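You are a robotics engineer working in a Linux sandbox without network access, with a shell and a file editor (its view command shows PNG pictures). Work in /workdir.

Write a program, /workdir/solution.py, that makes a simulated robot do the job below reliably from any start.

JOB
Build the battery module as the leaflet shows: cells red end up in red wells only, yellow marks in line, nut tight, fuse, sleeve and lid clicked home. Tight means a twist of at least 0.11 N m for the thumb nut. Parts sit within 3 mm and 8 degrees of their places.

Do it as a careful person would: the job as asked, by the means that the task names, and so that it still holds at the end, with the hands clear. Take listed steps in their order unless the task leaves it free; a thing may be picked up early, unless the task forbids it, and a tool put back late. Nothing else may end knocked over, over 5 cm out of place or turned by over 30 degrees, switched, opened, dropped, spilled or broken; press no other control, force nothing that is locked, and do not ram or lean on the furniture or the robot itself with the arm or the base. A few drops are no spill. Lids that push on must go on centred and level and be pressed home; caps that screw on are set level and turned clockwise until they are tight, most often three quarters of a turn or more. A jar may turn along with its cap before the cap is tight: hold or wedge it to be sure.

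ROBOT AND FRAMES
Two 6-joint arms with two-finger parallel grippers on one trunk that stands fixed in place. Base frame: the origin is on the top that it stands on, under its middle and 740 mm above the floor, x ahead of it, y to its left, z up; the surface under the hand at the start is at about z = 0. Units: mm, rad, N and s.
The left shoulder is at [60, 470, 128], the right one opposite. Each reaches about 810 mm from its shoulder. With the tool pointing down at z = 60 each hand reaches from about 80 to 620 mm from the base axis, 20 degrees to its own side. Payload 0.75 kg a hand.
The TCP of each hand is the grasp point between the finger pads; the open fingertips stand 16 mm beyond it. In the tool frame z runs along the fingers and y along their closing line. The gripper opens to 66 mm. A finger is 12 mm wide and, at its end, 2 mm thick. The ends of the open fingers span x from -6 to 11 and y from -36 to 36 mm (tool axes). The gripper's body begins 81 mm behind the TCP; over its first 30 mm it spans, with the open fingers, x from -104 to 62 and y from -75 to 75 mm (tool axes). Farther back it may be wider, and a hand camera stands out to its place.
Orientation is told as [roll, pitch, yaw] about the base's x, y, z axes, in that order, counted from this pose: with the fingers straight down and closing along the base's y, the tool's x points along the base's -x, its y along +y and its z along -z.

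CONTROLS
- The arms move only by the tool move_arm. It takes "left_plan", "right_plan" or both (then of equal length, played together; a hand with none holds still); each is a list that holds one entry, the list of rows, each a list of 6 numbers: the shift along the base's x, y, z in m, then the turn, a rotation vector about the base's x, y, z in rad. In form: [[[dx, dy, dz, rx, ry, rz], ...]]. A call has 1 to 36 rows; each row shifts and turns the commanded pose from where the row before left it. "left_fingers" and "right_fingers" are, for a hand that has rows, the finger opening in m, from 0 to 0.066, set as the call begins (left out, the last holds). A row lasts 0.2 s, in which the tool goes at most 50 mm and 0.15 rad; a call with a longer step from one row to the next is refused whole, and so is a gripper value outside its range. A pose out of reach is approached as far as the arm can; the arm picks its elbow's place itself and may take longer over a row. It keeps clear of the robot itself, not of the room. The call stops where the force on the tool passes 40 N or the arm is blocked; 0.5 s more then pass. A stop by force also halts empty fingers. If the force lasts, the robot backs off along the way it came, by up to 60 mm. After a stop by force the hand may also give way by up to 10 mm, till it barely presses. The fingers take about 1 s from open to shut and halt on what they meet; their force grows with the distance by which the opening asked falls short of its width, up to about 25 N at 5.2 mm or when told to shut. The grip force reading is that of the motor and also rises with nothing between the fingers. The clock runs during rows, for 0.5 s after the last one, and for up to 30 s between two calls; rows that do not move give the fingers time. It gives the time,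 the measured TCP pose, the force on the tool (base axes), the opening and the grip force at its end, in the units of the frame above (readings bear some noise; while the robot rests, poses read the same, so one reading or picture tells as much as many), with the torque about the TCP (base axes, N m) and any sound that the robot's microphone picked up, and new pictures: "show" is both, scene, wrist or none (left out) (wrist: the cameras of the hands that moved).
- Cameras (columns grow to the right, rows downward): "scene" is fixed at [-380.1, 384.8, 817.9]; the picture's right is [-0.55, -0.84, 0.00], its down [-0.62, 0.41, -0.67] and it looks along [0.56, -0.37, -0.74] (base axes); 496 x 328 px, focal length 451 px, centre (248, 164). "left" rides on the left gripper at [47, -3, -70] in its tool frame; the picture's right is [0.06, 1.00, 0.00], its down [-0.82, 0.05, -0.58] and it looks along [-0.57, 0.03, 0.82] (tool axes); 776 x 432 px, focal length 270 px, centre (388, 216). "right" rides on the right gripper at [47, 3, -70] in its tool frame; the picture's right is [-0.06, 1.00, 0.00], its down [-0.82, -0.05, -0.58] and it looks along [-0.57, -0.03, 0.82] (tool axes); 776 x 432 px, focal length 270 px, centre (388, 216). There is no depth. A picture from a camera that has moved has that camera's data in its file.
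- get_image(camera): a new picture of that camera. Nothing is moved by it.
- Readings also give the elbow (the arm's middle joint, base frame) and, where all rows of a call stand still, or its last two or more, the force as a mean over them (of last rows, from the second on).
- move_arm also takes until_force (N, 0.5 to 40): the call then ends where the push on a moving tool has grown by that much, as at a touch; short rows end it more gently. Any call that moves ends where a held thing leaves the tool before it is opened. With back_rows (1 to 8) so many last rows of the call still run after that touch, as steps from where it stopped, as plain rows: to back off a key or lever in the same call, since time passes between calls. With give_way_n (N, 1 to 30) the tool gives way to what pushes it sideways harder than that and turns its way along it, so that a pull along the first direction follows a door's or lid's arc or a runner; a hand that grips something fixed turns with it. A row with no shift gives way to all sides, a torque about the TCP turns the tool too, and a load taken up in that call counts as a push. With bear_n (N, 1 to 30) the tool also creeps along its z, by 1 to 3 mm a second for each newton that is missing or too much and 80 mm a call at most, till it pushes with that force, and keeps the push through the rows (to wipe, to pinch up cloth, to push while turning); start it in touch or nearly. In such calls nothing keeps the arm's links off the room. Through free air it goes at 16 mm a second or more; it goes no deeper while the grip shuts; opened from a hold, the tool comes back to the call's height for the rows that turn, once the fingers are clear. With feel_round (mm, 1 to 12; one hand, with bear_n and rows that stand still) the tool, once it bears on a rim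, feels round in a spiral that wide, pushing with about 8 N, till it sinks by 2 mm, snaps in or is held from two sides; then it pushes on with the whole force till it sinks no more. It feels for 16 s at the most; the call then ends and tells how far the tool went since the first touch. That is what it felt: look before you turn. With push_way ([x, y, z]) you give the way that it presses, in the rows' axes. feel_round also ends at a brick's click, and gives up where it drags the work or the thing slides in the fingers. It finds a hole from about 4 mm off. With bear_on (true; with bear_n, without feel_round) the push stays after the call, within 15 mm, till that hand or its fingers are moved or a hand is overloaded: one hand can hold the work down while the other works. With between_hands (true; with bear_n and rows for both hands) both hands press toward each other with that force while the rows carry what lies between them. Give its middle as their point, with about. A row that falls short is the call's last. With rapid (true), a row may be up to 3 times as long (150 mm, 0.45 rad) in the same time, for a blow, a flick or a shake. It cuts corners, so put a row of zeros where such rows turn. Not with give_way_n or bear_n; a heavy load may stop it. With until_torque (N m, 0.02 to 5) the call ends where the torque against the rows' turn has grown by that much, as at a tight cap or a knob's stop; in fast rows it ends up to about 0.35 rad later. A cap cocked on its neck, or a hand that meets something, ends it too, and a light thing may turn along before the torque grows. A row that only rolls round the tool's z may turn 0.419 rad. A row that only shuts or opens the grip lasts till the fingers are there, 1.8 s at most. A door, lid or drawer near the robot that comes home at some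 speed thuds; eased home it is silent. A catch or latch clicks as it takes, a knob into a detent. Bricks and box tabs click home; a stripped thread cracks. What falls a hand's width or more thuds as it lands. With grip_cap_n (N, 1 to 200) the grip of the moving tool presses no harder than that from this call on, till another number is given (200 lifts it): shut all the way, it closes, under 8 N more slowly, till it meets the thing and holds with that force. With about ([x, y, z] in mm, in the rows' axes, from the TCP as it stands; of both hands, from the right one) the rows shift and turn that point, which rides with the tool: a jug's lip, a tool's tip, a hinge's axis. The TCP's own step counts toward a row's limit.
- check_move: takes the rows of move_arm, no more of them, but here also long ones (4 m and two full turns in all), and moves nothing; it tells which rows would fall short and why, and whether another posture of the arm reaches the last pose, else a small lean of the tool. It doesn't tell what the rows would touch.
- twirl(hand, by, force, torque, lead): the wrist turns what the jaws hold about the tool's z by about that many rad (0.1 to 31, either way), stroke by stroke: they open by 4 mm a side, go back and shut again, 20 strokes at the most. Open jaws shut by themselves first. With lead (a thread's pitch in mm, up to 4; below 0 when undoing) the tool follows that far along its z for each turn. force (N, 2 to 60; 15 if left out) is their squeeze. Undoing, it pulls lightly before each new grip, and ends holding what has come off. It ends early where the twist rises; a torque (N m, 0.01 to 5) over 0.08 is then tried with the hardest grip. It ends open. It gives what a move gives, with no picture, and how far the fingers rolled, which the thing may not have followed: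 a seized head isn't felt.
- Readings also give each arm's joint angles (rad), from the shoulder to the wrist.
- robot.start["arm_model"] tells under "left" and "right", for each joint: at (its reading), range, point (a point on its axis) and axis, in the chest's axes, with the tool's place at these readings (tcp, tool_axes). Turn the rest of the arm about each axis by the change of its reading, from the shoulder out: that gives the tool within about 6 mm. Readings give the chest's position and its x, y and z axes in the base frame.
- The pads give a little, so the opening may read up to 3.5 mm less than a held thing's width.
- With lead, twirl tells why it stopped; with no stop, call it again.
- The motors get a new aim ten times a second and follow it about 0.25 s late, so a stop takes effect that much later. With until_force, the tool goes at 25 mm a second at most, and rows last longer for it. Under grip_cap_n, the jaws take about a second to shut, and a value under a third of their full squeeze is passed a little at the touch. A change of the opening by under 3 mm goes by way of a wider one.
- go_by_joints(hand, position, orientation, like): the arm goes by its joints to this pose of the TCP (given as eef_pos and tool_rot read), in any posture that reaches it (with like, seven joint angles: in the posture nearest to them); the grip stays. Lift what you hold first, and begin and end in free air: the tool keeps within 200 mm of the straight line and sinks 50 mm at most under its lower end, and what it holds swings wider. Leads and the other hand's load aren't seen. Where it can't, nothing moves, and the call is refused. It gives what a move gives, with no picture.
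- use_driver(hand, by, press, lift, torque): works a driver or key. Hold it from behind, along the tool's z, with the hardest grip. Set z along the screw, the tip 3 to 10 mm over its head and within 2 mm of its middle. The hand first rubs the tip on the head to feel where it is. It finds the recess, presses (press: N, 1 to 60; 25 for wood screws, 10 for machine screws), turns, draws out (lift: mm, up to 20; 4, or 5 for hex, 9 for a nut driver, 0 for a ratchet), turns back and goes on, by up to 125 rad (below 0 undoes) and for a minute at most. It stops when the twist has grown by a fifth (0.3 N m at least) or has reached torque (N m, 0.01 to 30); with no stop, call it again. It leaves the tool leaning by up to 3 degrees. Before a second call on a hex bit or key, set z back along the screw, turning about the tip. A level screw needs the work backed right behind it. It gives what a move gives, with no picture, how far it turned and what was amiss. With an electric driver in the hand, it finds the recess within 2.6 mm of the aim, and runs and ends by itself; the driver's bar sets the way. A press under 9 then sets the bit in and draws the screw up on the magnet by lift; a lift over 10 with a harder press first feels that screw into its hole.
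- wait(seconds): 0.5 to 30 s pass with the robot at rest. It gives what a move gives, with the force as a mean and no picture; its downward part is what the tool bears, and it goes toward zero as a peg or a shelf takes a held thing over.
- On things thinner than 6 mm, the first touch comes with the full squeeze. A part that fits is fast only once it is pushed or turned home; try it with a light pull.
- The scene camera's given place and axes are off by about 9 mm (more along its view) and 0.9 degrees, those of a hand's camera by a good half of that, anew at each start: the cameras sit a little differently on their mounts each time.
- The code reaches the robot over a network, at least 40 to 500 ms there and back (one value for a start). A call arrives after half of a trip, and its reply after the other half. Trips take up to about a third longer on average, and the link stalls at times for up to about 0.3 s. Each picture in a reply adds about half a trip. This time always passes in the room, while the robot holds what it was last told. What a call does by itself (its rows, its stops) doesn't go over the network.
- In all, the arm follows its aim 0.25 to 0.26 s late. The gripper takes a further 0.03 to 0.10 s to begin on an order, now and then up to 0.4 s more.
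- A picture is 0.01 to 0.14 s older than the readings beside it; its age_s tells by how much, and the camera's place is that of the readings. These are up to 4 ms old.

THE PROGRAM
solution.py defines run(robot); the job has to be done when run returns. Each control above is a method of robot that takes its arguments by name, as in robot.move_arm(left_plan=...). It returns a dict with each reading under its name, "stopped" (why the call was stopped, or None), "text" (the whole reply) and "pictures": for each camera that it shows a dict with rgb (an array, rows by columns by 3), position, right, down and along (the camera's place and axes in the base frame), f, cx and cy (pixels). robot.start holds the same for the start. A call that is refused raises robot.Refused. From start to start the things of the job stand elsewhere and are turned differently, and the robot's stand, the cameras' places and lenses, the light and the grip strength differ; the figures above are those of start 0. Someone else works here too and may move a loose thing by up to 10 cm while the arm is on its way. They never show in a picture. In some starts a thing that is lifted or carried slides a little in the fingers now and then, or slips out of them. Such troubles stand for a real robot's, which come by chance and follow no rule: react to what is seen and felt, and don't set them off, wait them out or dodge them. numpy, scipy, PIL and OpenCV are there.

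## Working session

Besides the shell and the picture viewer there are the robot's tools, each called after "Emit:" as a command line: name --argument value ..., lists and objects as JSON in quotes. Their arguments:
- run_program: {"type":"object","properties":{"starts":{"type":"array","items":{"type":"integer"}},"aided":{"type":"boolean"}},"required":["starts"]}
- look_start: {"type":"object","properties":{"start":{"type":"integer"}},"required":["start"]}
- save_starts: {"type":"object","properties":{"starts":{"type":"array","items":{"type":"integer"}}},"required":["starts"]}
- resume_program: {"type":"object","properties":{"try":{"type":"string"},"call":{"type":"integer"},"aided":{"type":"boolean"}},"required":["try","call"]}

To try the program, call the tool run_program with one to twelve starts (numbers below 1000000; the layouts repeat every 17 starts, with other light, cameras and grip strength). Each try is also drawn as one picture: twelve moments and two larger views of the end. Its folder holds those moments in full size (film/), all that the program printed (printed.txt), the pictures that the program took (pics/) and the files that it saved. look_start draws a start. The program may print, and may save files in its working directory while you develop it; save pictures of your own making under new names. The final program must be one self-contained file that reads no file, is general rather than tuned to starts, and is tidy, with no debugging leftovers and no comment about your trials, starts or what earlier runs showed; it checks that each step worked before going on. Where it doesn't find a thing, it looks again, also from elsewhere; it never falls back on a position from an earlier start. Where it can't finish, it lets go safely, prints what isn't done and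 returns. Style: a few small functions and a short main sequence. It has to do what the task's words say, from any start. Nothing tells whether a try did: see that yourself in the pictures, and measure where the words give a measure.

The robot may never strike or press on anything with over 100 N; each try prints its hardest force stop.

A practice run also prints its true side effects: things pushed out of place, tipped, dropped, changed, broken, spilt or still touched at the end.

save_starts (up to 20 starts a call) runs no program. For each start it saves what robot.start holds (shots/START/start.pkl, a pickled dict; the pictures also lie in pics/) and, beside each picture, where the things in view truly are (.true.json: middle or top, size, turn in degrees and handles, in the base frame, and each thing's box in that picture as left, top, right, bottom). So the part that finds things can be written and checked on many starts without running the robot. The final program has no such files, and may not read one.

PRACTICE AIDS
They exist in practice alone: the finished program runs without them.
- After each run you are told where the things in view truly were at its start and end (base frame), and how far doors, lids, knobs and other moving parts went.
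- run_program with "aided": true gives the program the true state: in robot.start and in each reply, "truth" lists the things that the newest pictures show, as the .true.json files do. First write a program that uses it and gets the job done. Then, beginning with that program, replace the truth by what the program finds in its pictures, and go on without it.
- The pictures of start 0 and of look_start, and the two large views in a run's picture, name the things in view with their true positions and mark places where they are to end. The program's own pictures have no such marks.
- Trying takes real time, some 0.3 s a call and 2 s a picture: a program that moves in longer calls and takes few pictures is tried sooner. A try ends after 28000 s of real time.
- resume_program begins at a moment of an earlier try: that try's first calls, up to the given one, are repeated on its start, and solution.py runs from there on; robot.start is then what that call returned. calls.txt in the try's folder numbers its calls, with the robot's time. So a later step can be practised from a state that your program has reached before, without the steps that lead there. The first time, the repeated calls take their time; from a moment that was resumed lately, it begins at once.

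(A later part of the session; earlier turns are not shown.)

Emit:
run_program --starts '[0]' --aided true

```text
start 0: the program ran to its end; ended at 262 s after 162 calls; force stops 0; side effects: none; picture: runs/012_start0/film.png
truly, at the start (base frame, mm): battery cell middle [82.0, 242.0, 35.0], turned -32.0 degrees; battery cell middle [245.0, 208.0, 43.0], turned -58.0 degrees; battery cell middle [263.0, 278.0, 43.0], turned -58.0 degrees; battery cell middle [272.0, 166.0, 43.0], turned -58.0 degrees; battery cell middle [316.0, 193.0, 43.0], turned -58.0 degrees; battery cell middle [105.0, 27.0, 35.0], turned -120.0 degrees; battery cell middle [289.0, 236.0, 43.0], turned -58.0 degrees; link plate middle [76.0, -181.0, 25.0], turned 12.0 degrees; contact pillar middle [181.0, -215.0, 8.0], turned 57.0 degrees; contact pillar middle [343.0, 54.0, 8.0], turned 147.0 degrees; control board middle [304.0, -422.0, 8.0], turned -164.0 degrees; pink fuse middle [443.0, -184.0, 12.0], turned -112.0 degrees; module sleeve middle [329.0, -214.0, 68.0], turned -82.0 degrees; module lid middle [388.0, -405.0, 8.0], turned 49.0 degrees; module foot middle [231.0, -50.0, 31.0], turned -90.0 degrees; cell board middle [281.0, 201.0, 11.0], turned -58.0 degrees
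truly, at the end (base frame, mm): battery cell middle [85.0, 242.0, 35.0], turned -27.0 degrees; battery cell middle [148.0, -44.0, 10.0], turned 161.0 degrees; battery cell middle [263.0, 278.0, 43.0], turned -58.0 degrees; battery cell middle [257.0, -39.0, 60.0], turned -134.0 degrees; battery cell middle [316.0, 193.0, 43.0], turned -58.0 degrees; battery cell middle [198.0, -179.0, 10.0], turned 170.0 degrees; battery cell middle [289.0, 236.0, 43.0], turned -58.0 degrees; link plate middle [76.0, -181.0, 25.0], turned 12.0 degrees; contact pillar middle [181.0, -217.0, 8.0], turned 55.0 degrees; contact pillar middle [343.0, 54.0, 8.0], turned 147.0 degrees; control board middle [304.0, -422.0, 8.0], turned -164.0 degrees; pink fuse middle [443.0, -184.0, 12.0], turned -112.0 degrees; module sleeve middle [329.0, -214.0, 68.0], turned -82.0 degrees; module lid middle [388.0, -405.0, 8.0], turned 49.0 degrees; cell board middle [281.0, 201.0, 11.0], turned -58.0 degrees; parts board middle [210.0, -345.0, 8.0], turned -90.0 degrees
Traceback (most recent call last):
  File "solution.py", line 998, in run
    seated = line_up(bench, arm, part, step, place); arm.look()
  File "solution.py", line 842, in line_up
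    travel(bench, arm, shift(z=step.entry + 22) @ host.pose @ place @ inv(arm.held), part)
    ~~~~~~^^^^^^^^^^^^^^^^^^^^^^^^^^^^^^^^^^^^^^^^^^^^^^^^^^^^^^^^^^^^^^^^^^^^^^^^^^^^^^^^
  File "solution.py", line 784, in travel
    arm.follow(bench.room(load).route(arm, goal, body), **options)
    ~~~~~~~~~~^^^^^^^^^^^^^^^^^^^^^^^^^^^^^^^^^^^^^^^^^^^^^^^^^^^^
  File "solution.py", line 512, in follow
    self.send(aims + aims[-1:], **options)
    ~~~~~~~~~^^^^^^^^^^^^^^^^^^^^^^^^^^^^^
  File "solution.py", line 501, in send
    raise Trouble(self.reply['stopped'] or short[0])
<run_path>.Trouble: stopped in row 1 (left hand): the held thing left the tool; the commanded pose is now the measured one
```

```bash
cd /workdir; sed -n '/== step 0/,/== step 1 /p' runs/012_start0/notes.txt | tr -s ' ' | cut -c1-200; grep '^==\|^plan\|^seated\|^truth\|{' runs/012_start0/notes.txt | tr -s ' ' | cut -c1-260
```

```text
== step 0 cell
plan 0.23303954429952278 0.258281946182251
 53 l travel [300.3 450.2 250.8 0. -16.8 -0.3] F [ 4.9 -1.3 3.4] w 66.1 
 54 r travel [102.5 28. 112.6 0.4 -0.2 45.9] F [ -2.5 -13.3 -2.7] w 49.6 
 v23 fit CELL 0.33 n24 [ 99.8 26.1 0. 0.4 -0.1 -30. ] d [-4.1 -3.4 0. 6.9 -2.4 -0.2]
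 56 r pick [100.1 28.6 90. 0.4 -0.7 45.7] F [1.1 0.9 3.9] w 36.7 
 v24 fit CELL 0.36 n30 [ 99.3 26.3 0.2 0.4 0.1 -30. ] d [-0.5 -0.1 0.1 0.8 5. 0.1]
 58 r pick [99.3 24.3 73.9 0.2 -0.6 45.8] F [0.8 3.5 2.6] w 36.7 
 59 r settle [99.1 24.6 69.7 -0. -0.1 45.7] F [ -1. -12.8 -1.2] w 36.7 
 60 r settle [98.9 26.1 69.8 -0. -0.3 45.8] F [-1. -9.6 0. ] w 36.7 
 61 r grip [98.9 26.3 69.8 -0.1 -0.1 45.8] F [ -1.3 -12.2 -0.1] w 19.9 
 62 r pick [98.8 27.8 95.4 -1. 0.8 45.5] F [-0.6 -3.4 -4.5] w 19.9 
 v25 fit CELL 0.68 n46 [100.6 27.3 24.2 0.2 -1.5 -30.7] d [ 0.6 1.6 -1.6 15.9 -18. -6.1]
 64 r travel [231.5 -49.2 144.7 0.7 1.1 61.3] F [0. 0.6 2.4] w 19.9 
 v26 fit CELL 0.41 n28 [230.7 -48.8 73.3 -0.1 0.7 -14.9] d [-0.6 -0.4 -0.2 -8.6 8.5 -0.1]
 v26 fit FOOT 0.78 n258 [230.5 -50. 0.4 0.2 0.1 -0.1] d [-0.5 0. 0.4 4.3 1.1 -2. ]
 66 r line_up [231.2 -50. 133.7 0.1 1. 61.5] F [1.6 1.8 2. ] w 19.9 
 v27 fit CELL 0.48 n31 [230.9 -50.1 62.5 -0.4 0.3 -14.6] d [-0.2 -0.4 0.1 -4.4 3.3 -0. ]
 v27 fit FOOT 0.74 n233 [230.5 -50.2 -0.3 0.3 0.1 0. ] d [ 0. -0.2 -0.7 1.6 1.1 2. ]
 68 r line_up [231.1 -50.1 128.8 0.1 0.7 61.5] F [2. 0.8 2.1] w 19.9 
 69 r settle [231. -51.1 124.4 0.1 0.8 61.5] F [0.8 1.2 2. ] w 19.9 
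 70 r settle [230.6 -50.5 126.2 -0. 1.3 61.6] F [-4.8 -9.9 -3.4] w 19.9 
 71 r settle [231. -50.1 125.6 -0. 1.4 61.6] F [-4.8 -9.3 -2.8] w 19.9 
 73 r lower [231.8 -49.4 125.3 0. 1.2 61.5] F [-2.2 -4.4 -0.2] w 19.9 
 74 r lower [232.3 -47.9 124.2 0. 0.9 61.5] F [0.3 0.1 1.4] w 19.9 
 75 r lower [232.2 -47.7 122.9 0. 0.6 61.6] F [-0.3 1.8 4.7] w 19.9 
 76 r lower [232.3 -47.6 122.8 0. 0.6 61.6] F [0.2 0.5 8.6] w 19.9 
 77 r lower [233. -47.1 122.6 0. 0.3 61.6] F [ 1. 3.9 11.6] w 19.9 
seated [231. -50.3 99.9] drop 0 left 34.66549318250249
 78 r grip [232.6 -47.6 118.4 0. 0.4 61.5] F [1.3 0.7 3.5] w 26.9 
 79 r run [231.5 -48.7 139.9 -0.1 2. 61.2] F [-0.3 -2.6 -4.3] w 26.9 
 80 r run [231.7 -47.8 164.3 -0. 2.4 61.1] F [-0.7 -1.3 -5.4] w 65.8 
 v29 fit CELL 0.04 n2 [230.5 -50.3 28.7 0.2 0.1 -15. ] d [-0.1 0.1 0.1 -2.1 -2.1 0. ]
truth [('battery cell', [229.0, -59.0, 82.0], -110.0, 22, [44.0, 119.0])]
== step 1 cell
== step 0 cell
plan 0.23303954429952278 0.258281946182251
seated [231. -50.3 99.9] drop 0 left 34.66549318250249
truth [('battery cell', [229.0, -59.0, 82.0], -110.0, 22, [44.0, 119.0])]
== step 1 cell
plan 0.9605564609591105 0.13979244232177734
seated [253.1 -34.7 98.5] drop 0 left 7.836703698846392
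truth [('battery cell', [257.0, -39.0, 60.0], -134.0, 0, [25.0, 95.0])]
== step 2 cell
plan 0.5598572181387841 0.2207355499267578
seated [209.6 -37.1 98.8] drop 0 left 34.75176806361755
truth []
== step 3 cell
plan 1.05383280903713 0.12938404083251953
 162 l travel [ 81.2 238.2 99.6 -1.6 -15.8 170. ] F [ 0.2 -0.4 3.5] w 0.0 {'stopped': 'stopped in row 1 (left hand): the held thing left the tool; the commanded pose is now the measured one', 'stopped in row 1 (left hand)': 'the held thing left the tool; the c
```

```bash
cd /workdir && wc -l src/*.py exp/*.py dev/*.py && cat src/10_geometry.py src/20_solids.py src/25_shapes.py
```

```text
   113 src/10_geometry.py
   122 src/20_solids.py
    46 src/25_shapes.py
   139 src/30_vision.py
   135 src/40_arm.py
    61 src/45_ways.py
    60 src/50_parts.py
    31 src/55_bench.py
    63 src/70_plan.py
    95 src/80_handling.py
    23 exp/aid.py
    50 exp/base.py
    55 exp/e1.py
    28 exp/e2.py
    12 exp/e3.py
    22 exp/e4.py
    11 dev/cal1.py
    46 dev/debug.py
    32 dev/fit_sag.py
    17 dev/geo_foot.py
    35 dev/lib0.py
    56 dev/lib1.py
    10 dev/list.py
    18 dev/mont.py
    47 dev/off.py
    16 dev/plot.py
     9 dev/s1.py
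    16 dev/s2.py
    34 dev/s3.py
    33 dev/s4.py
    23 dev/s5.py
   865 dev/sol.py
    18 dev/t1.py
    10 dev/t2.py
    26 dev/t3.py
    18 dev/t4.py
     9 dev/t5.py
    14 dev/t6.py
    24 dev/t7.py
    12 dev/t8.py
   128 dev/vis1.py
  2582 total
"""Builds the battery module with two soft arms that are guided by their hand cameras.

Poses are 4 x 4 matrices in the base frame, in mm. A part's own frame stands on its
lowest point, turned as the part is to sit in the module.
"""
import collections
import copy
import itertools

import cv2
import numpy as np
from numpy.linalg import inv, norm
from scipy.optimize import least_squares
from scipy.spatial.distance import cdist
from scipy.spatial.transform import Rotation

UP = np.array([0.0, 0.0, 1.0])


class Trouble(Exception):
    """A step did not go as meant."""


# ---------------------------------------------------------------- poses

def shift(x=0.0, y=0.0, z=0.0):
    return np.array([[1, 0, 0, x], [0, 1, 0, y], [0, 0, 1, z], [0, 0, 0, 1.0]])


def turn_x(angle):
    c, s = np.cos(angle), np.sin(angle)
    return np.array([[1, 0, 0, 0], [0, c, -s, 0], [0, s, c, 0], [0, 0, 0, 1]])


def turn_y(angle):
    c, s = np.cos(angle), np.sin(angle)
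    return np.array([[c, 0, s, 0], [0, 1, 0, 0], [-s, 0, c, 0], [0, 0, 0, 1]])


def turn_z(angle):
    c, s = np.cos(angle), np.sin(angle)
    return np.array([[c, -s, 0, 0], [s, c, 0, 0], [0, 0, 1, 0], [0, 0, 0, 1]])


def pointing(yaw, lean=0.0):
    """A tool whose camera faces the way of yaw and whose fingers lean that way from straight down."""
    return turn_z(yaw) @ turn_y(np.pi - lean)


def carry(pose, points):
    return np.asarray(points, float) @ pose[:3, :3].T + pose[:3, 3]


def nudge(pose, step):
    """The pose after a shift and a turn (rotation vector) in its own axes."""
    change = shift(*step[:3])
    change[:3, :3] = cv2.Rodrigues(np.array(step[3:], float))[0]
    return pose @ change


def between(pose, other):
    """The nudge that leads from one pose to the other."""
    change = inv(pose) @ other
    return np.r_[change[:3, 3], Rotation.from_matrix(change[:3, :3]).as_rotvec()]


def heading(vector):
    return np.arctan2(vector[1], vector[0])


def around(count):
    return np.arange(count) * 2 * np.pi / count


# ---------------------------------------------------------------- kinematics

UPPER_ARM, FOREARM, HAND, CRANK = 305.9, 300.0, 199.75, 0.1959
JOINT_LOW = np.array([-2.9, -1.5, 0.52, -2.6, 0.25, -2.92])
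JOINT_HIGH = np.array([2.9, 1.15, 2.75, 2.6, 2.12, 2.92])
FRICTION_BAND = np.array([4.4, 11.2, 5.9, 2.0, 1.5, 4.0]) / 1000
MILLI = np.array([1, 1, 1, 1e-3, 1e-3, 1e-3])


def forward(q):
    """The tool's pose from the shoulder."""
    upper, fore = q[1] + CRANK, q[1] + q[2]
    wrist = shift(UPPER_ARM * np.sin(upper) + FOREARM * np.sin(fore), 0,
                  UPPER_ARM * np.cos(upper) + FOREARM * np.cos(fore))
    return turn_z(q[0]) @ wrist @ turn_y(fore) @ turn_z(q[3]) @ turn_y(q[4]) @ turn_z(q[5]) @ shift(z=HAND)


def inverse(pose):
    """The joint angles for a tool pose from the shoulder; a stretched arm where it is too far."""
    wrist = pose[:3, 3] - HAND * pose[:3, 2]
    bend = np.arccos(np.clip((wrist @ wrist - UPPER_ARM ** 2 - FOREARM ** 2) / (2 * UPPER_ARM * FOREARM), -1, 1))
    upper = (np.arctan2(np.hypot(*wrist[:2]), wrist[2])
             - np.arctan2(FOREARM * np.sin(bend), UPPER_ARM + FOREARM * np.cos(bend)))
    hand = (turn_z(heading(wrist)) @ turn_y(upper + bend)).T @ pose
    return np.array([heading(wrist), upper - CRANK, bend + CRANK, heading(hand[:, 2]),
                     np.arccos(np.clip(hand[2, 2], -1, 1)), np.arctan2(hand[2, 1], -hand[2, 0])])


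def sag(q):
    """How far the arm's weight bends the joints from their aim."""
    upper, fore = np.sin(q[1] + CRANK), np.sin(q[1] + q[2])
    out = (turn_y(q[1] + q[2]) @ turn_z(q[3]) @ turn_y(q[4]))[0, 2]
    return np.array([0, 26.5 * upper + 2.3 * fore + 7.6 * out, 13.4 * fore - 6.2 * out, 0, 4.5 * out, 0]) / 1000


def within_limits(q):
    return bool((q > JOINT_LOW).all() and (q < JOINT_HIGH).all())



# ---------------------------------------------------------------- solids

# each paint in the shade and in full light; the table's also stands for any background
PAINTS = dict(table=((55, 70, 78), (130, 162, 188)), red=((60, 8, 7), (175, 55, 52)),
              white=((70, 74, 72), (225, 230, 226)), black=((11, 12, 14), (46, 51, 54)),
              steel=((75, 79, 78), (175, 180, 178)), grey=((58, 66, 70), (140, 148, 148)),
              blue=((19, 32, 57), (46, 88, 160)), yellow=((96, 86, 20), (215, 192, 45)),
              teal=((16, 53, 43), (46, 138, 110)), green=((22, 62, 34), (47, 126, 68)),
              brass=((48, 50, 27), (150, 126, 62)), pink=((72, 44, 61), (185, 116, 152)),
              slate=((9, 11, 16), (54, 62, 75)), bar=((60, 69, 86), (90, 101, 125)),
              dark=((0, 0, 0), (16, 16, 12)), finger=((14, 16, 18), (55, 58, 58)))
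PAINT = {name: number for number, name in enumerate(PAINTS)}
FAR = 1e9


def strokes(starts, ends):
    """Points along straight edges, with the edges' directions."""
    points, ways = [], []
    for start, end in zip(np.array(starts, float), np.array(ends, float)):
        length = norm(end - start)
        count = int(np.clip(length / 2, 0, 16))
        points.append(np.linspace(start, end, count + 2)[1:-1])
        ways.append(np.tile((end - start) / length, (count, 1)))
    return np.vstack(points), np.vstack(ways)


class Solid:
    """A simple shape whose side, top and bottom each have one paint."""

    def __init__(self, paints, at):
        names = paints.split()
        self.paints = np.array([PAINT[name] for name in (names + names[-1:] * 2)[:3]])
        self.pose = shift(*at)


class Rod(Solid):
    def __init__(self, paints, low, high, radius, at=(0, 0), bore=0.0):
        super().__init__(paints, at)
        self.low, self.high, self.radius, self.bore = low, high, radius, bore

    def hit(self, eye, rays):
        """How far each ray runs to this solid, and the paint that it meets."""
        square, along = (rays[:, :2] ** 2).sum(1) + 1e-12, rays[:, :2] @ eye[:2]

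        def crossings(radius):
            root = np.sqrt(np.maximum(along ** 2 - square * (eye[:2] @ eye[:2] - radius ** 2), 0))
            return (-along - root) / square, (-along + root) / square

        ends = (np.array([[self.low], [self.high]]) - eye[2]) / (rays[:, 2] + 1e-12)
        first, last = crossings(self.radius)
        enter, leave = np.maximum(ends.min(0), first), np.minimum(ends.max(0), last)
        if self.bore:
            first, last = crossings(self.bore)
            enter = np.where((enter > first) & (enter < last), last, enter)
        face = np.where(enter == ends.min(0), 1 + (rays[:, 2] > 0), 0)
        return np.where((enter < leave) & (enter > 0), enter, FAR), self.paints[face]

    def edges(self, eye):
        angles = heading(eye) + np.array([1, -1]) * np.arccos(min(1, self.radius / (norm(eye[:2]) + 1e-9)))
        flanks = self.radius * np.c_[np.cos(angles), np.sin(angles), [0, 0]]
        points, ways = strokes(flanks + self.low * UP, flanks + self.high * UP)
        for radius, height in itertools.product(filter(None, (self.radius, self.bore)), (self.low, self.high)):
            angles = around(60 if radius > 25 else 24 if radius > 4.8 else 12)
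            points = np.vstack([points, np.c_[radius * np.cos(angles), radius * np.sin(angles), height + 0 * angles]])
            ways = np.vstack([ways, np.c_[-np.sin(angles), np.cos(angles), 0 * angles]])
        return points, ways


class Block(Solid):
    def __init__(self, paints, low, high, outline, at=(0, 0), top_outline=None):
        super().__init__(paints, at)
        bottom = np.insert(np.array(outline, float), 2, low, axis=1)
        top = np.insert(np.array(top_outline or outline, float), 2, high, axis=1)
        sides = np.cross(np.roll(bottom, -1, 0) - bottom, top - bottom)
        self.normals = np.vstack([sides, UP, -UP])
        self.levels = np.r_[(sides * bottom).sum(1), high, -low]
        self.faces = np.r_[[0] * len(sides), 1, 2]
        self.lines = strokes([*top, *bottom, *bottom], [*np.roll(top, -1, 0), *np.roll(bottom, -1, 0), *top])

    def hit(self, eye, rays):
        slopes = self.normals @ rays.T
        runs = (self.levels - self.normals @ eye)[:, None] / (slopes + 1e-12)
        entries = np.where(slopes < 0, runs, -FAR)
        enter, leave = entries.max(0), np.where(slopes >= 0, runs, FAR).min(0)
        return np.where((enter < leave) & (enter > 0), enter, FAR), self.paints[self.faces[entries.argmax(0)]]

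    def edges(self, _):
        return self.lines


def oblong(length, width):
    return [(x * length / 2, y * width / 2) for x, y in ((-1, -1), (1, -1), (1, 1), (-1, 1))]


def placed(solids, pose):
    moved = [copy.copy(solid) for solid in solids]
    for solid in moved:
        solid.pose = pose @ solid.pose
    return moved


def cast(solids, eye, rays):
    """How far each ray runs to the nearest solid, and the paint that it meets there."""
    depth, paint = np.full(len(rays), FAR), np.zeros(len(rays), int)
    for solid in solids:
        axes = solid.pose[:3, :3]
        run, met = solid.hit((eye - solid.pose[:3, 3]) @ axes, rays @ axes)
        depth, paint = np.minimum(depth, run), np.where(run < depth, met, paint)
    return depth, paint


def edges_of(solids, eye):
    """Points on the solids' edges and outlines as seen from the eye, with their directions."""
    points, ways = [], []
    for solid in solids:
        axes = solid.pose[:3, :3]
        own_points, own_ways = solid.edges((eye - solid.pose[:3, 3]) @ axes)
        points.append(carry(solid.pose, own_points))
        ways.append(own_ways @ axes.T)
    return np.vstack(points), np.vstack(ways)


# ---------------------------------------------------------------- shapes of the things

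def label_strip(paint, low, high):
    return [Block(paint, low, high, [(-43.2 * np.cos(angle), -43.2 * np.sin(angle)) for angle in half])
            for half in (np.linspace(-0.72, 0, 4), np.linspace(0, 0.72, 4))]


def fingers(opening):
    finger = Block('finger', -60, 12.8, [(-27, 7.6), (26.5, 7.6), (23.4, 37.3), (-27, 37.3)], (0, opening / 2),
                   [(-0.5, 0), (9.6, 0), (9.4, 1.8), (-0.5, 1.8)])
    return [finger] + placed([finger], np.diag([1.0, -1, 1, 1]))


WELLS = [(0.0, 0.0, 'red')] + [(24.7 * np.cos(angle), 24.7 * np.sin(angle), paint)
                               for paint, first in (('red', np.pi / 6), ('white', np.pi / 2))
                               for angle in first + around(3)]
PINS = [(-22, 0), (22, 0)]
SOCKET = -27
BOARD_OUTLINE = [(27.5, 26), (10, 37), (-10, 37), (-27.5, 26), (-27.5, -26), (-10, -37), (10, -37), (27.5, -26)]
CHIPS = [(-19, 14, 8, 6), (-8, 24, 6, 8), (8, 24, 10, 10), (19, 14, 8, 6), (-19, -14, 4, 8), (19, -14, 4, 8)]

FOOT_SHAPE = [Block('grey steel', 0, 8, oblong(120, 130)), Rod('black', 8, 26, 43), Rod('black', 26, 32.5, 39),
              Block('yellow', 8, 24, oblong(8.2, 10.2), (-47, 0)), Block('blue', 8, 17.8, oblong(8.1, 23.8), (48, 0)),
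              *[Block('blue', 8, 17.8, oblong(23.8, 8.1), (0, y)) for y in (-48, 48)],
              *[Block('blue', 8, 17.8, oblong(10.1, 8.2), (-49, y)) for y in (-9.7, 9.7)],
              *[Rod(paint, 29, 53, 12.5, (x, y), bore=10.95) for x, y, paint in WELLS]]
CELL_SHAPE = [Rod('teal', 0, 60, 10.5), Rod('red', 60, 69.5, 10.5), Rod('steel', 69, 70, 4.2),
              Rod('steel', -0.1, 1, 9)]
PLATE_SHAPE = [Rod('white', 10, 14, 38), Rod('white', 14, 30, 7), Rod('steel', 30, 50, 2.8),
               Block('yellow', 14, 14.2, oblong(6.8, 11.8), (-33.4, 0)),
               *[Rod('brass', 14, 41, 2.3, pin) for pin in PINS],
               *[Block('grey', 14, 14.2, oblong(32, 10), (0, y)) for y in (-20, 20)]]
PILLAR_SHAPE = [Rod('brass', 0, 16, 5.95), Rod('dark', -0.01, 16.01, 2.7)]
BOARD_SHAPE = [Block('black', 0, 6.4, BOARD_OUTLINE), Block('green', 6.4, 8, BOARD_OUTLINE),
               *[Block('black', 8, 8.5, oblong(length, width), (x, y)) for x, y, length, width in CHIPS],
               *[Rod('dark', 7, 8.01, 3.05, hole) for hole in PINS + [(0, 0)]],
               *[Block('white', 8, 15, oblong(2.5, 17.6), (x, SOCKET)) for x in (-8.55, 8.55)],
               *[Block('white', 8, 15, oblong(19.6, 2.5), (0, SOCKET + y)) for y in (-7.55, 7.55)]]
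NUT_SHAPE = [Rod('brass', 0, 8.5, 6.9), Rod('black', 8.5, 20, 12.35), Rod('dark', -0.01, 20.01, 3.1)]
FUSE_SHAPE = [Block('pink', 0, 24, oblong(13.7, 11.75)), Block('white', 23, 24.05, oblong(11.4, 9.35))]
SLEEVE_SHAPE = [Rod('black', 0, 135, 43, bore=40), Rod('dark', 0, 0.1, 40),
                *label_strip('white', 54, 94.5), *label_strip('blue', 94.5, 105)]
LID_SHAPE = [Rod('slate', 0, 7, 38.4), Rod('slate', 7, 9, 43), Rod('slate', 9, 15, 41.1),
             Block('slate bar', 14, 15.05, oblong(8, 67))]
```

```bash
cd /workdir && cat src/30_vision.py src/40_arm.py
```

```text
# ---------------------------------------------------------------- seeing

Fit = collections.namedtuple('Fit', 'pose share count information')


def balanced(rgb):
    """The picture with exposure and colour cast evened out by the table's blue."""
    image = rgb.astype(np.float32)
    pixels = image[::4, ::4].reshape(-1, 3)
    red, green, blue = np.log(pixels + 1).T
    table = pixels[(green > 4.1) & (blue - red > 0.15) & (blue - red < 0.75) & (blue > green) & (green > red + 0.05)]
    return image * np.float32((110, 140, 165) / np.median(table, 0)) if len(table) > 100 else image


def tint(colours):
    logs = np.log(np.asarray(colours, np.float32) + 15)
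    return np.stack([logs[..., 0] - logs[..., 1], logs[..., 2] - logs[..., 1], 0.3 * logs.mean(-1)], -1)


SHADE, LIGHT = tint(list(zip(*PAINTS.values())))
LEEWAY = 0.09 + 0.09 * norm(LIGHT[:, :2], axis=1)


def likeness(tints, paints):
    """How well tints go with paints, from 0 to 1."""
    off, span = tints - SHADE[paints], (LIGHT - SHADE)[paints]
    lit = np.clip((off * span).sum(-1) / (span ** 2).sum(-1), 0, 1)
    return np.exp(-0.5 * ((off - lit[..., None] * span) ** 2).sum(-1) / LEEWAY[paints] ** 2)


def edge_likeness(sides, paints):
    """How well the tints on the two sides of places go with the edge between two paints."""
    paints = paints[:, :, None]
    own, other = likeness(sides, paints), likeness(sides, paints[::-1])
    own = np.where(paints == 0, np.maximum(own, 0.7 * (1 - other)), own)
    first, second = (SHADE + LIGHT)[paints] / 2
    passage = ((sides[1] - sides[0]) * (second - first)).sum(-1) / (((second - first) ** 2).sum(-1) + 1e-3)
    return np.sqrt(own[0] * own[1]) * np.where(paints.min(0) == 0, 1, np.clip(3 * passage, 0, 1))


def sample(image, pixels):
    pixels = pixels.astype(np.float32)
    return cv2.remap(image, pixels[..., 0], pixels[..., 1], cv2.INTER_LINEAR, borderMode=cv2.BORDER_REPLICATE)


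class View:
    """A picture of a hand camera, in which shapes are fitted to the edges that it shows."""

    def __init__(self, arm, picture):
        self.arm, self.q, self.opening = arm, arm.q, arm.opening
        self.image = balanced(picture['rgb'])
        self.focal, self.centre = picture['f'], np.array([picture['cx'], picture['cy']]) - 0.5
        self.locate()

    def locate(self):
        """Takes the camera's place from what is now known of the arm."""
        self.tool = self.arm.tool_at(self.q)
        self.camera = self.tool @ self.arm.mount
        self.eye = self.camera[:3, 3]
        self.fingers = placed(fingers(self.opening), self.tool)

    def project(self, points):
        local = (np.asarray(points) - self.eye) @ self.camera[:3, :3]
        return local[..., :2] / np.maximum(local[..., 2:], 1) * self.focal + self.centre

    def rays(self, pixels):
        return np.c_[(pixels - self.centre) / self.focal, np.ones(len(pixels))] @ self.camera[:3, :3].T

    def frames(self, pixels):
        return (np.abs(pixels - self.centre) < self.centre - 3).all(-1)

    def outline(self, solids, others):
        """The solids' visible edges: points, their normals in the picture and the paints on both sides."""
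        points, ways = edges_of(solids, self.eye)
        pixels = self.project(points)
        normals = (self.project(points + 0.1 * ways) - pixels)[:, ::-1] * [1, -1]
        normals /= norm(normals, axis=1, keepdims=True) + 1e-9
        across = np.vstack([pixels + step * normals for step in (-1.6, -0.4, 0.4, 1.6)])
        depths, paints = (each.reshape(4, -1) for each in cast(solids + others, self.eye, self.rays(across)))
        depth = (points - self.eye) @ self.camera[:3, 2]
        clear = (paints[1] != paints[2]) & (paints[0] == paints[1]) & (paints[2] == paints[3])
        clear &= (paints != PAINT['finger']).all(0) | (not others)
        shown = clear & (depths[1:3].max(0) > depth - 0.7) & (depths[1:3].min(0) > depth - 6) & self.frames(pixels)
        return points[shown], normals[shown], paints[1:3, shown]

    def trace(self, pixels, normals, paints, reach):
        """Where the picture passes from one paint to the other near each pixel, and whether it does."""
        steps = np.arange(-reach - 2, reach + 2.1, 0.5)
        line = pixels[:, None] + steps[:, None] * normals[:, None]
        colours = sum(sample(self.image, line + k * (normals[:, ::-1] * [1, -1])[:, None]) for k in (-1, 0, 1)) / 3
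        tints = tint(colours)
        alike = edge_likeness(np.array([tints[:, :-8], tints[:, 8:]]), paints)
        slope = norm(np.sqrt(colours[:, 5:-3]) - np.sqrt(colours[:, 3:-5]), axis=2)
        peak = (slope[:, 1:-1] >= slope[:, 2:]) & (slope[:, 1:-1] > slope[:, :-2])
        score = peak * (np.sqrt(slope) * alike * (slope > 0.35))[:, 1:-1]
        best, rows = score.argmax(1), np.arange(len(pixels))
        before, at, after = (slope[rows, best + k] for k in range(3))
        offsets = steps[5 + best] + 0.25 * (before - after) / np.minimum(before - 2 * at + after, -1e-6)
        found = score[rows, best] > 0.15
        return pixels + (found * offsets)[:, None] * normals, found

    def fit(self, shape, guess, spread, others=(), reaches=(8, 4, 2, 2), start=None):
        """The shape's pose; spread tells how far off the guess may be, in mm and mrad of its own axes."""
        pose, trust = guess if start is None else start, np.diag(1 / (spread * MILLI) ** 2)
        for reach in reaches:
            points, normals, paints = self.outline(placed(shape, pose), self.fingers + list(others))
            if len(points) < 6:
                return Fit(guess, 0.0, 0, trust)
            targets, found = self.trace(self.project(points), normals, paints, reach)
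            own = carry(inv(pose), points)
            for turn in range(6):
                seen = inv(self.camera) @ pose
                local = carry(seen, own)
                misses = ((targets - self.project(carry(pose, own))) * normals).sum(1)
                pulls = np.c_[normals, -(normals * local[:, :2]).sum(1) / local[:, 2]] * self.focal / local[:, 2:]
                pulls = pulls @ seen[:3, :3]
                slopes = np.c_[pulls, np.cross(own, pulls)]
                weights = found / (1 + (misses / max(0.6, reach / 2 / (1 + turn))) ** 2) ** 2
                information = slopes.T @ (weights[:, None] * slopes) + trust
                pull = slopes.T @ (weights * misses) - trust @ between(guess, pose)
                pose = nudge(pose, np.linalg.solve(information, pull))
        good = found & (np.abs(misses) < 1)
        return Fit(pose, good.mean(), good.sum(), information)

    def slide(self, shape, pose, reach, others=()):
        """Moves the shape across the picture to where its edges match best; gives the pose and its score."""
        points, normals, paints = self.outline(placed(shape, pose), self.fingers + list(others))
        if len(points) < 6:
            return pose, 0.0
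        some = np.linspace(0, len(points) - 1, min(len(points), 100)).astype(int)
        pixels, moves = self.project(points[some]), np.array(list(itertools.product(np.linspace(-reach, reach, 21), repeat=2)))
        spots, aside = pixels[:, None] + moves, max(1.5, reach / 12) * normals[some, None]
        sides = tint([sample(self.image, spots - aside), sample(self.image, spots + aside)])
        scores = np.where(self.frames(spots), edge_likeness(sides, paints[:, some]), 0.2).mean(0)
        old, new = self.rays(pixels.mean(0) + [[0, 0], moves[scores.argmax()]])
        drop = points[:, 2].mean() - self.eye[2]
        return shift(*(drop * (new / new[2] - old / old[2]))) @ pose, scores.max()


# ---------------------------------------------------------------- the arms

def camera_pose(picture):
    pose = shift(*picture['position'])
    pose[:3, :3] = Rotation.from_matrix(np.c_[picture['right'], picture['down'], picture['along']]).as_matrix()
    return pose


class Arm:
    """One arm. It keeps the commanded pose (aim), the joints' slack and the errors of its readings."""

    # camera mount, joint zeros and stand, in mm and mrad
    ERROR_SPREAD = np.array([5, 5, 10, 12, 12, 12, 40, 40, 40, 40, 40, 40, 30, 30, 3, 15, 15])

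    def __init__(self, robot, hand):
        self.robot, self.hand, self.side = robot, hand, 1 if hand == 'left' else -1
        self.shoulder = shift(60, 470 * self.side, 128)
        self.sightings, self.clicks, self.slack = [], 0, np.zeros(6)
        self.read(robot.start)
        self.given_mount = inv(self.shoulder @ forward(self.q)) @ camera_pose(robot.start['pictures'][hand])
        self.assume(np.zeros(17))
        self.aim = shift(*forward(self.q - sag(self.q))[:3, 3]) @ pointing(0)

    def assume(self, errors):
        self.errors, self.zeros = errors, errors[6:12] / 1000
        self.mount = nudge(self.given_mount, errors[:6] * MILLI)
        self.stand = nudge(self.shoulder, np.r_[errors[12:], 0] * MILLI)

    def tool_at(self, q):
        return self.stand @ forward(q + self.zeros)

    def joints_for(self, pose):
        return inverse(inv(self.stand) @ pose) - self.zeros

    @property
    def tool(self):
        return self.tool_at(self.q)

    def note(self, view, fit, of_fingers=False):
        """Keeps a sighting of the foot, or of the own fingers, for the calibration."""
        doubt = 0.25 * inv(fit.information) + np.diag((MILLI * [0.3, 0.3, 0.3, 2, 2, 2]) ** 2)
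        self.sightings.append((None if of_fingers else view.q, inv(view.camera) @ fit.pose,
                               np.linalg.cholesky(inv(doubt)).T))

    def calibrate(self, foot):
        def misses(errors):
            self.assume(errors)
            return np.concatenate([errors / self.ERROR_SPREAD] + [
                weight @ between(np.eye(4) if q is None else inv(self.tool_at(q)) @ foot, self.mount @ seen)
                for q, seen, weight in self.sightings])

        self.assume(least_squares(misses, self.errors, loss='soft_l1', f_scale=2, ftol=1e-4,
                                  x_scale=self.ERROR_SPREAD).x)

    def read(self, reply):
        self.reply, self.opening = reply, reply[f'{self.hand}_gripper_width']
        self.upthrust = reply[f'{self.hand}_wrist_force'][2]
        self.clicks += 'click' in reply['text']
        pose = shift(*reply[f'{self.hand}_eef_pos'])
        pose[:3, :3] = Rotation.from_euler('xyz', reply[f'{self.hand}_tool_rot']).as_matrix()
        self.q = inverse(inv(self.shoulder) @ pose @ pointing(0))

    def send(self, aims, opening=None, **options):
        """Leads the commanded pose through the aims, in rows that are short enough."""
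        rows, aim_before, q_before = [], inverse(self.aim), self.q
        for aim in aims:
            step = aim[:3, 3] - self.aim[:3, 3]
            turn = Rotation.from_matrix(aim[:3, :3] @ self.aim[:3, :3].T).as_rotvec()
            count = int(max(norm(step) / 48, norm(turn) / 0.145)) + 1
            step = np.round(step / count, 1)
            rows += [[*(step / 1000).tolist(), *(turn / count).tolist()]] * count
            self.aim = shift(*(self.aim[:3, 3] + count * step - aim[:3, 3])) @ aim
        if opening is not None:
            options[f'{self.hand}_fingers'] = float(np.clip(opening, 0, 66)) / 1000
        for first in range(0, len(rows), 36):
            self.read(self.robot.move_arm(**{f'{self.hand}_plan': [rows[first:first + 36]]}, **options))
            short = [key for key in self.reply if 'out of reach' in key]
            if self.reply['stopped'] or short:
                self.aim, self.slack = forward(self.q), np.zeros(6)
                raise Trouble(self.reply['stopped'] or short[0])
        asked, went = inverse(self.aim) - aim_before, self.q - q_before
        self.slack = np.where((np.abs(went) > 1e-3) & (asked * went > 0), np.sign(went) * FRICTION_BAND,
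                              np.clip(self.slack + asked - went, -FRICTION_BAND, FRICTION_BAND))

    def follow(self, path, **options):
        """Goes through the joint angles of the path, aiming off by the sag and the friction."""
        aims, slack = [], self.slack
        for before, q in zip([self.q, *path], path):
            slack = np.clip(slack + 3 * (q - before), -FRICTION_BAND, FRICTION_BAND)
            aims.append(forward(q - sag(q) + 0.8 * slack))
        self.send(aims + aims[-1:], **options)

    def line(self, start, end, pace=30):
        """Joint angles along a straight way of the tool."""
        step = between(start, end)
        count = int(max(norm(step[:3]), 300 * norm(step[3:])) / pace) + 1
        return [self.joints_for(nudge(start, step * (k + 1) / count)) for k in range(count)]

    def swing(self, start, end):
        """Joint angles along an even turn of all joints."""
        probes = [self.tool_at(q) for q in np.linspace(start, end, 6)]
        steps = [between(*pair) for pair in zip(probes, probes[1:])]
        count = int(5 * max(max(norm(step[:3]) / 36, norm(step[3:]) / 0.12) for step in steps)) + 1
        return list(np.linspace(start, end, count + 1)[1:])

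    def push(self, step, pace=4, **options):
        """Shifts the commanded pose, and leaves the tool to follow as far as it can."""
        step = (forward(self.joints_for(shift(*step) @ self.tool)) - forward(self.q))[:3, 3]
        count = int(norm(step) / pace) + 1
        aims = [shift(*(step * (k + 1) / count)) @ self.aim for k in range(count)]
        self.send(aims + aims[-1:], **options)

    def steer(self, wanted, **options):
        """Shifts the tool a little, aiming so much farther as the joints' slack will swallow."""
        tool, step = self.tool, np.array(wanted, float)
        rates = np.array([self.joints_for(shift(*axis) @ tool) - self.q for axis in np.eye(3)]).T
        levers = np.array([self.tool_at(self.q + each / 1000)[:3, 3] - tool[:3, 3] for each in np.eye(6)]).T * 1000
        for _ in range(60):
            wound = self.slack + rates @ step
            step += 0.6 * (wanted - levers @ (wound - np.clip(wound, -FRICTION_BAND, FRICTION_BAND)))
        self.push(step, **options)

    def anchor(self):
        """Reckons the commanded pose afresh from where the tool hangs in free air."""
        self.aim = forward(self.q - sag(self.q) + 0.8 * self.slack)

    def grip(self, opening, **options):
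        self.send([self.aim] * 2, opening, **options)

    def look(self):
        picture = self.robot.get_image(camera=self.hand)['pictures'][self.hand]
        self.q = inverse(inv(self.shoulder) @ camera_pose(picture) @ inv(self.given_mount))
        return View(self, picture)
```

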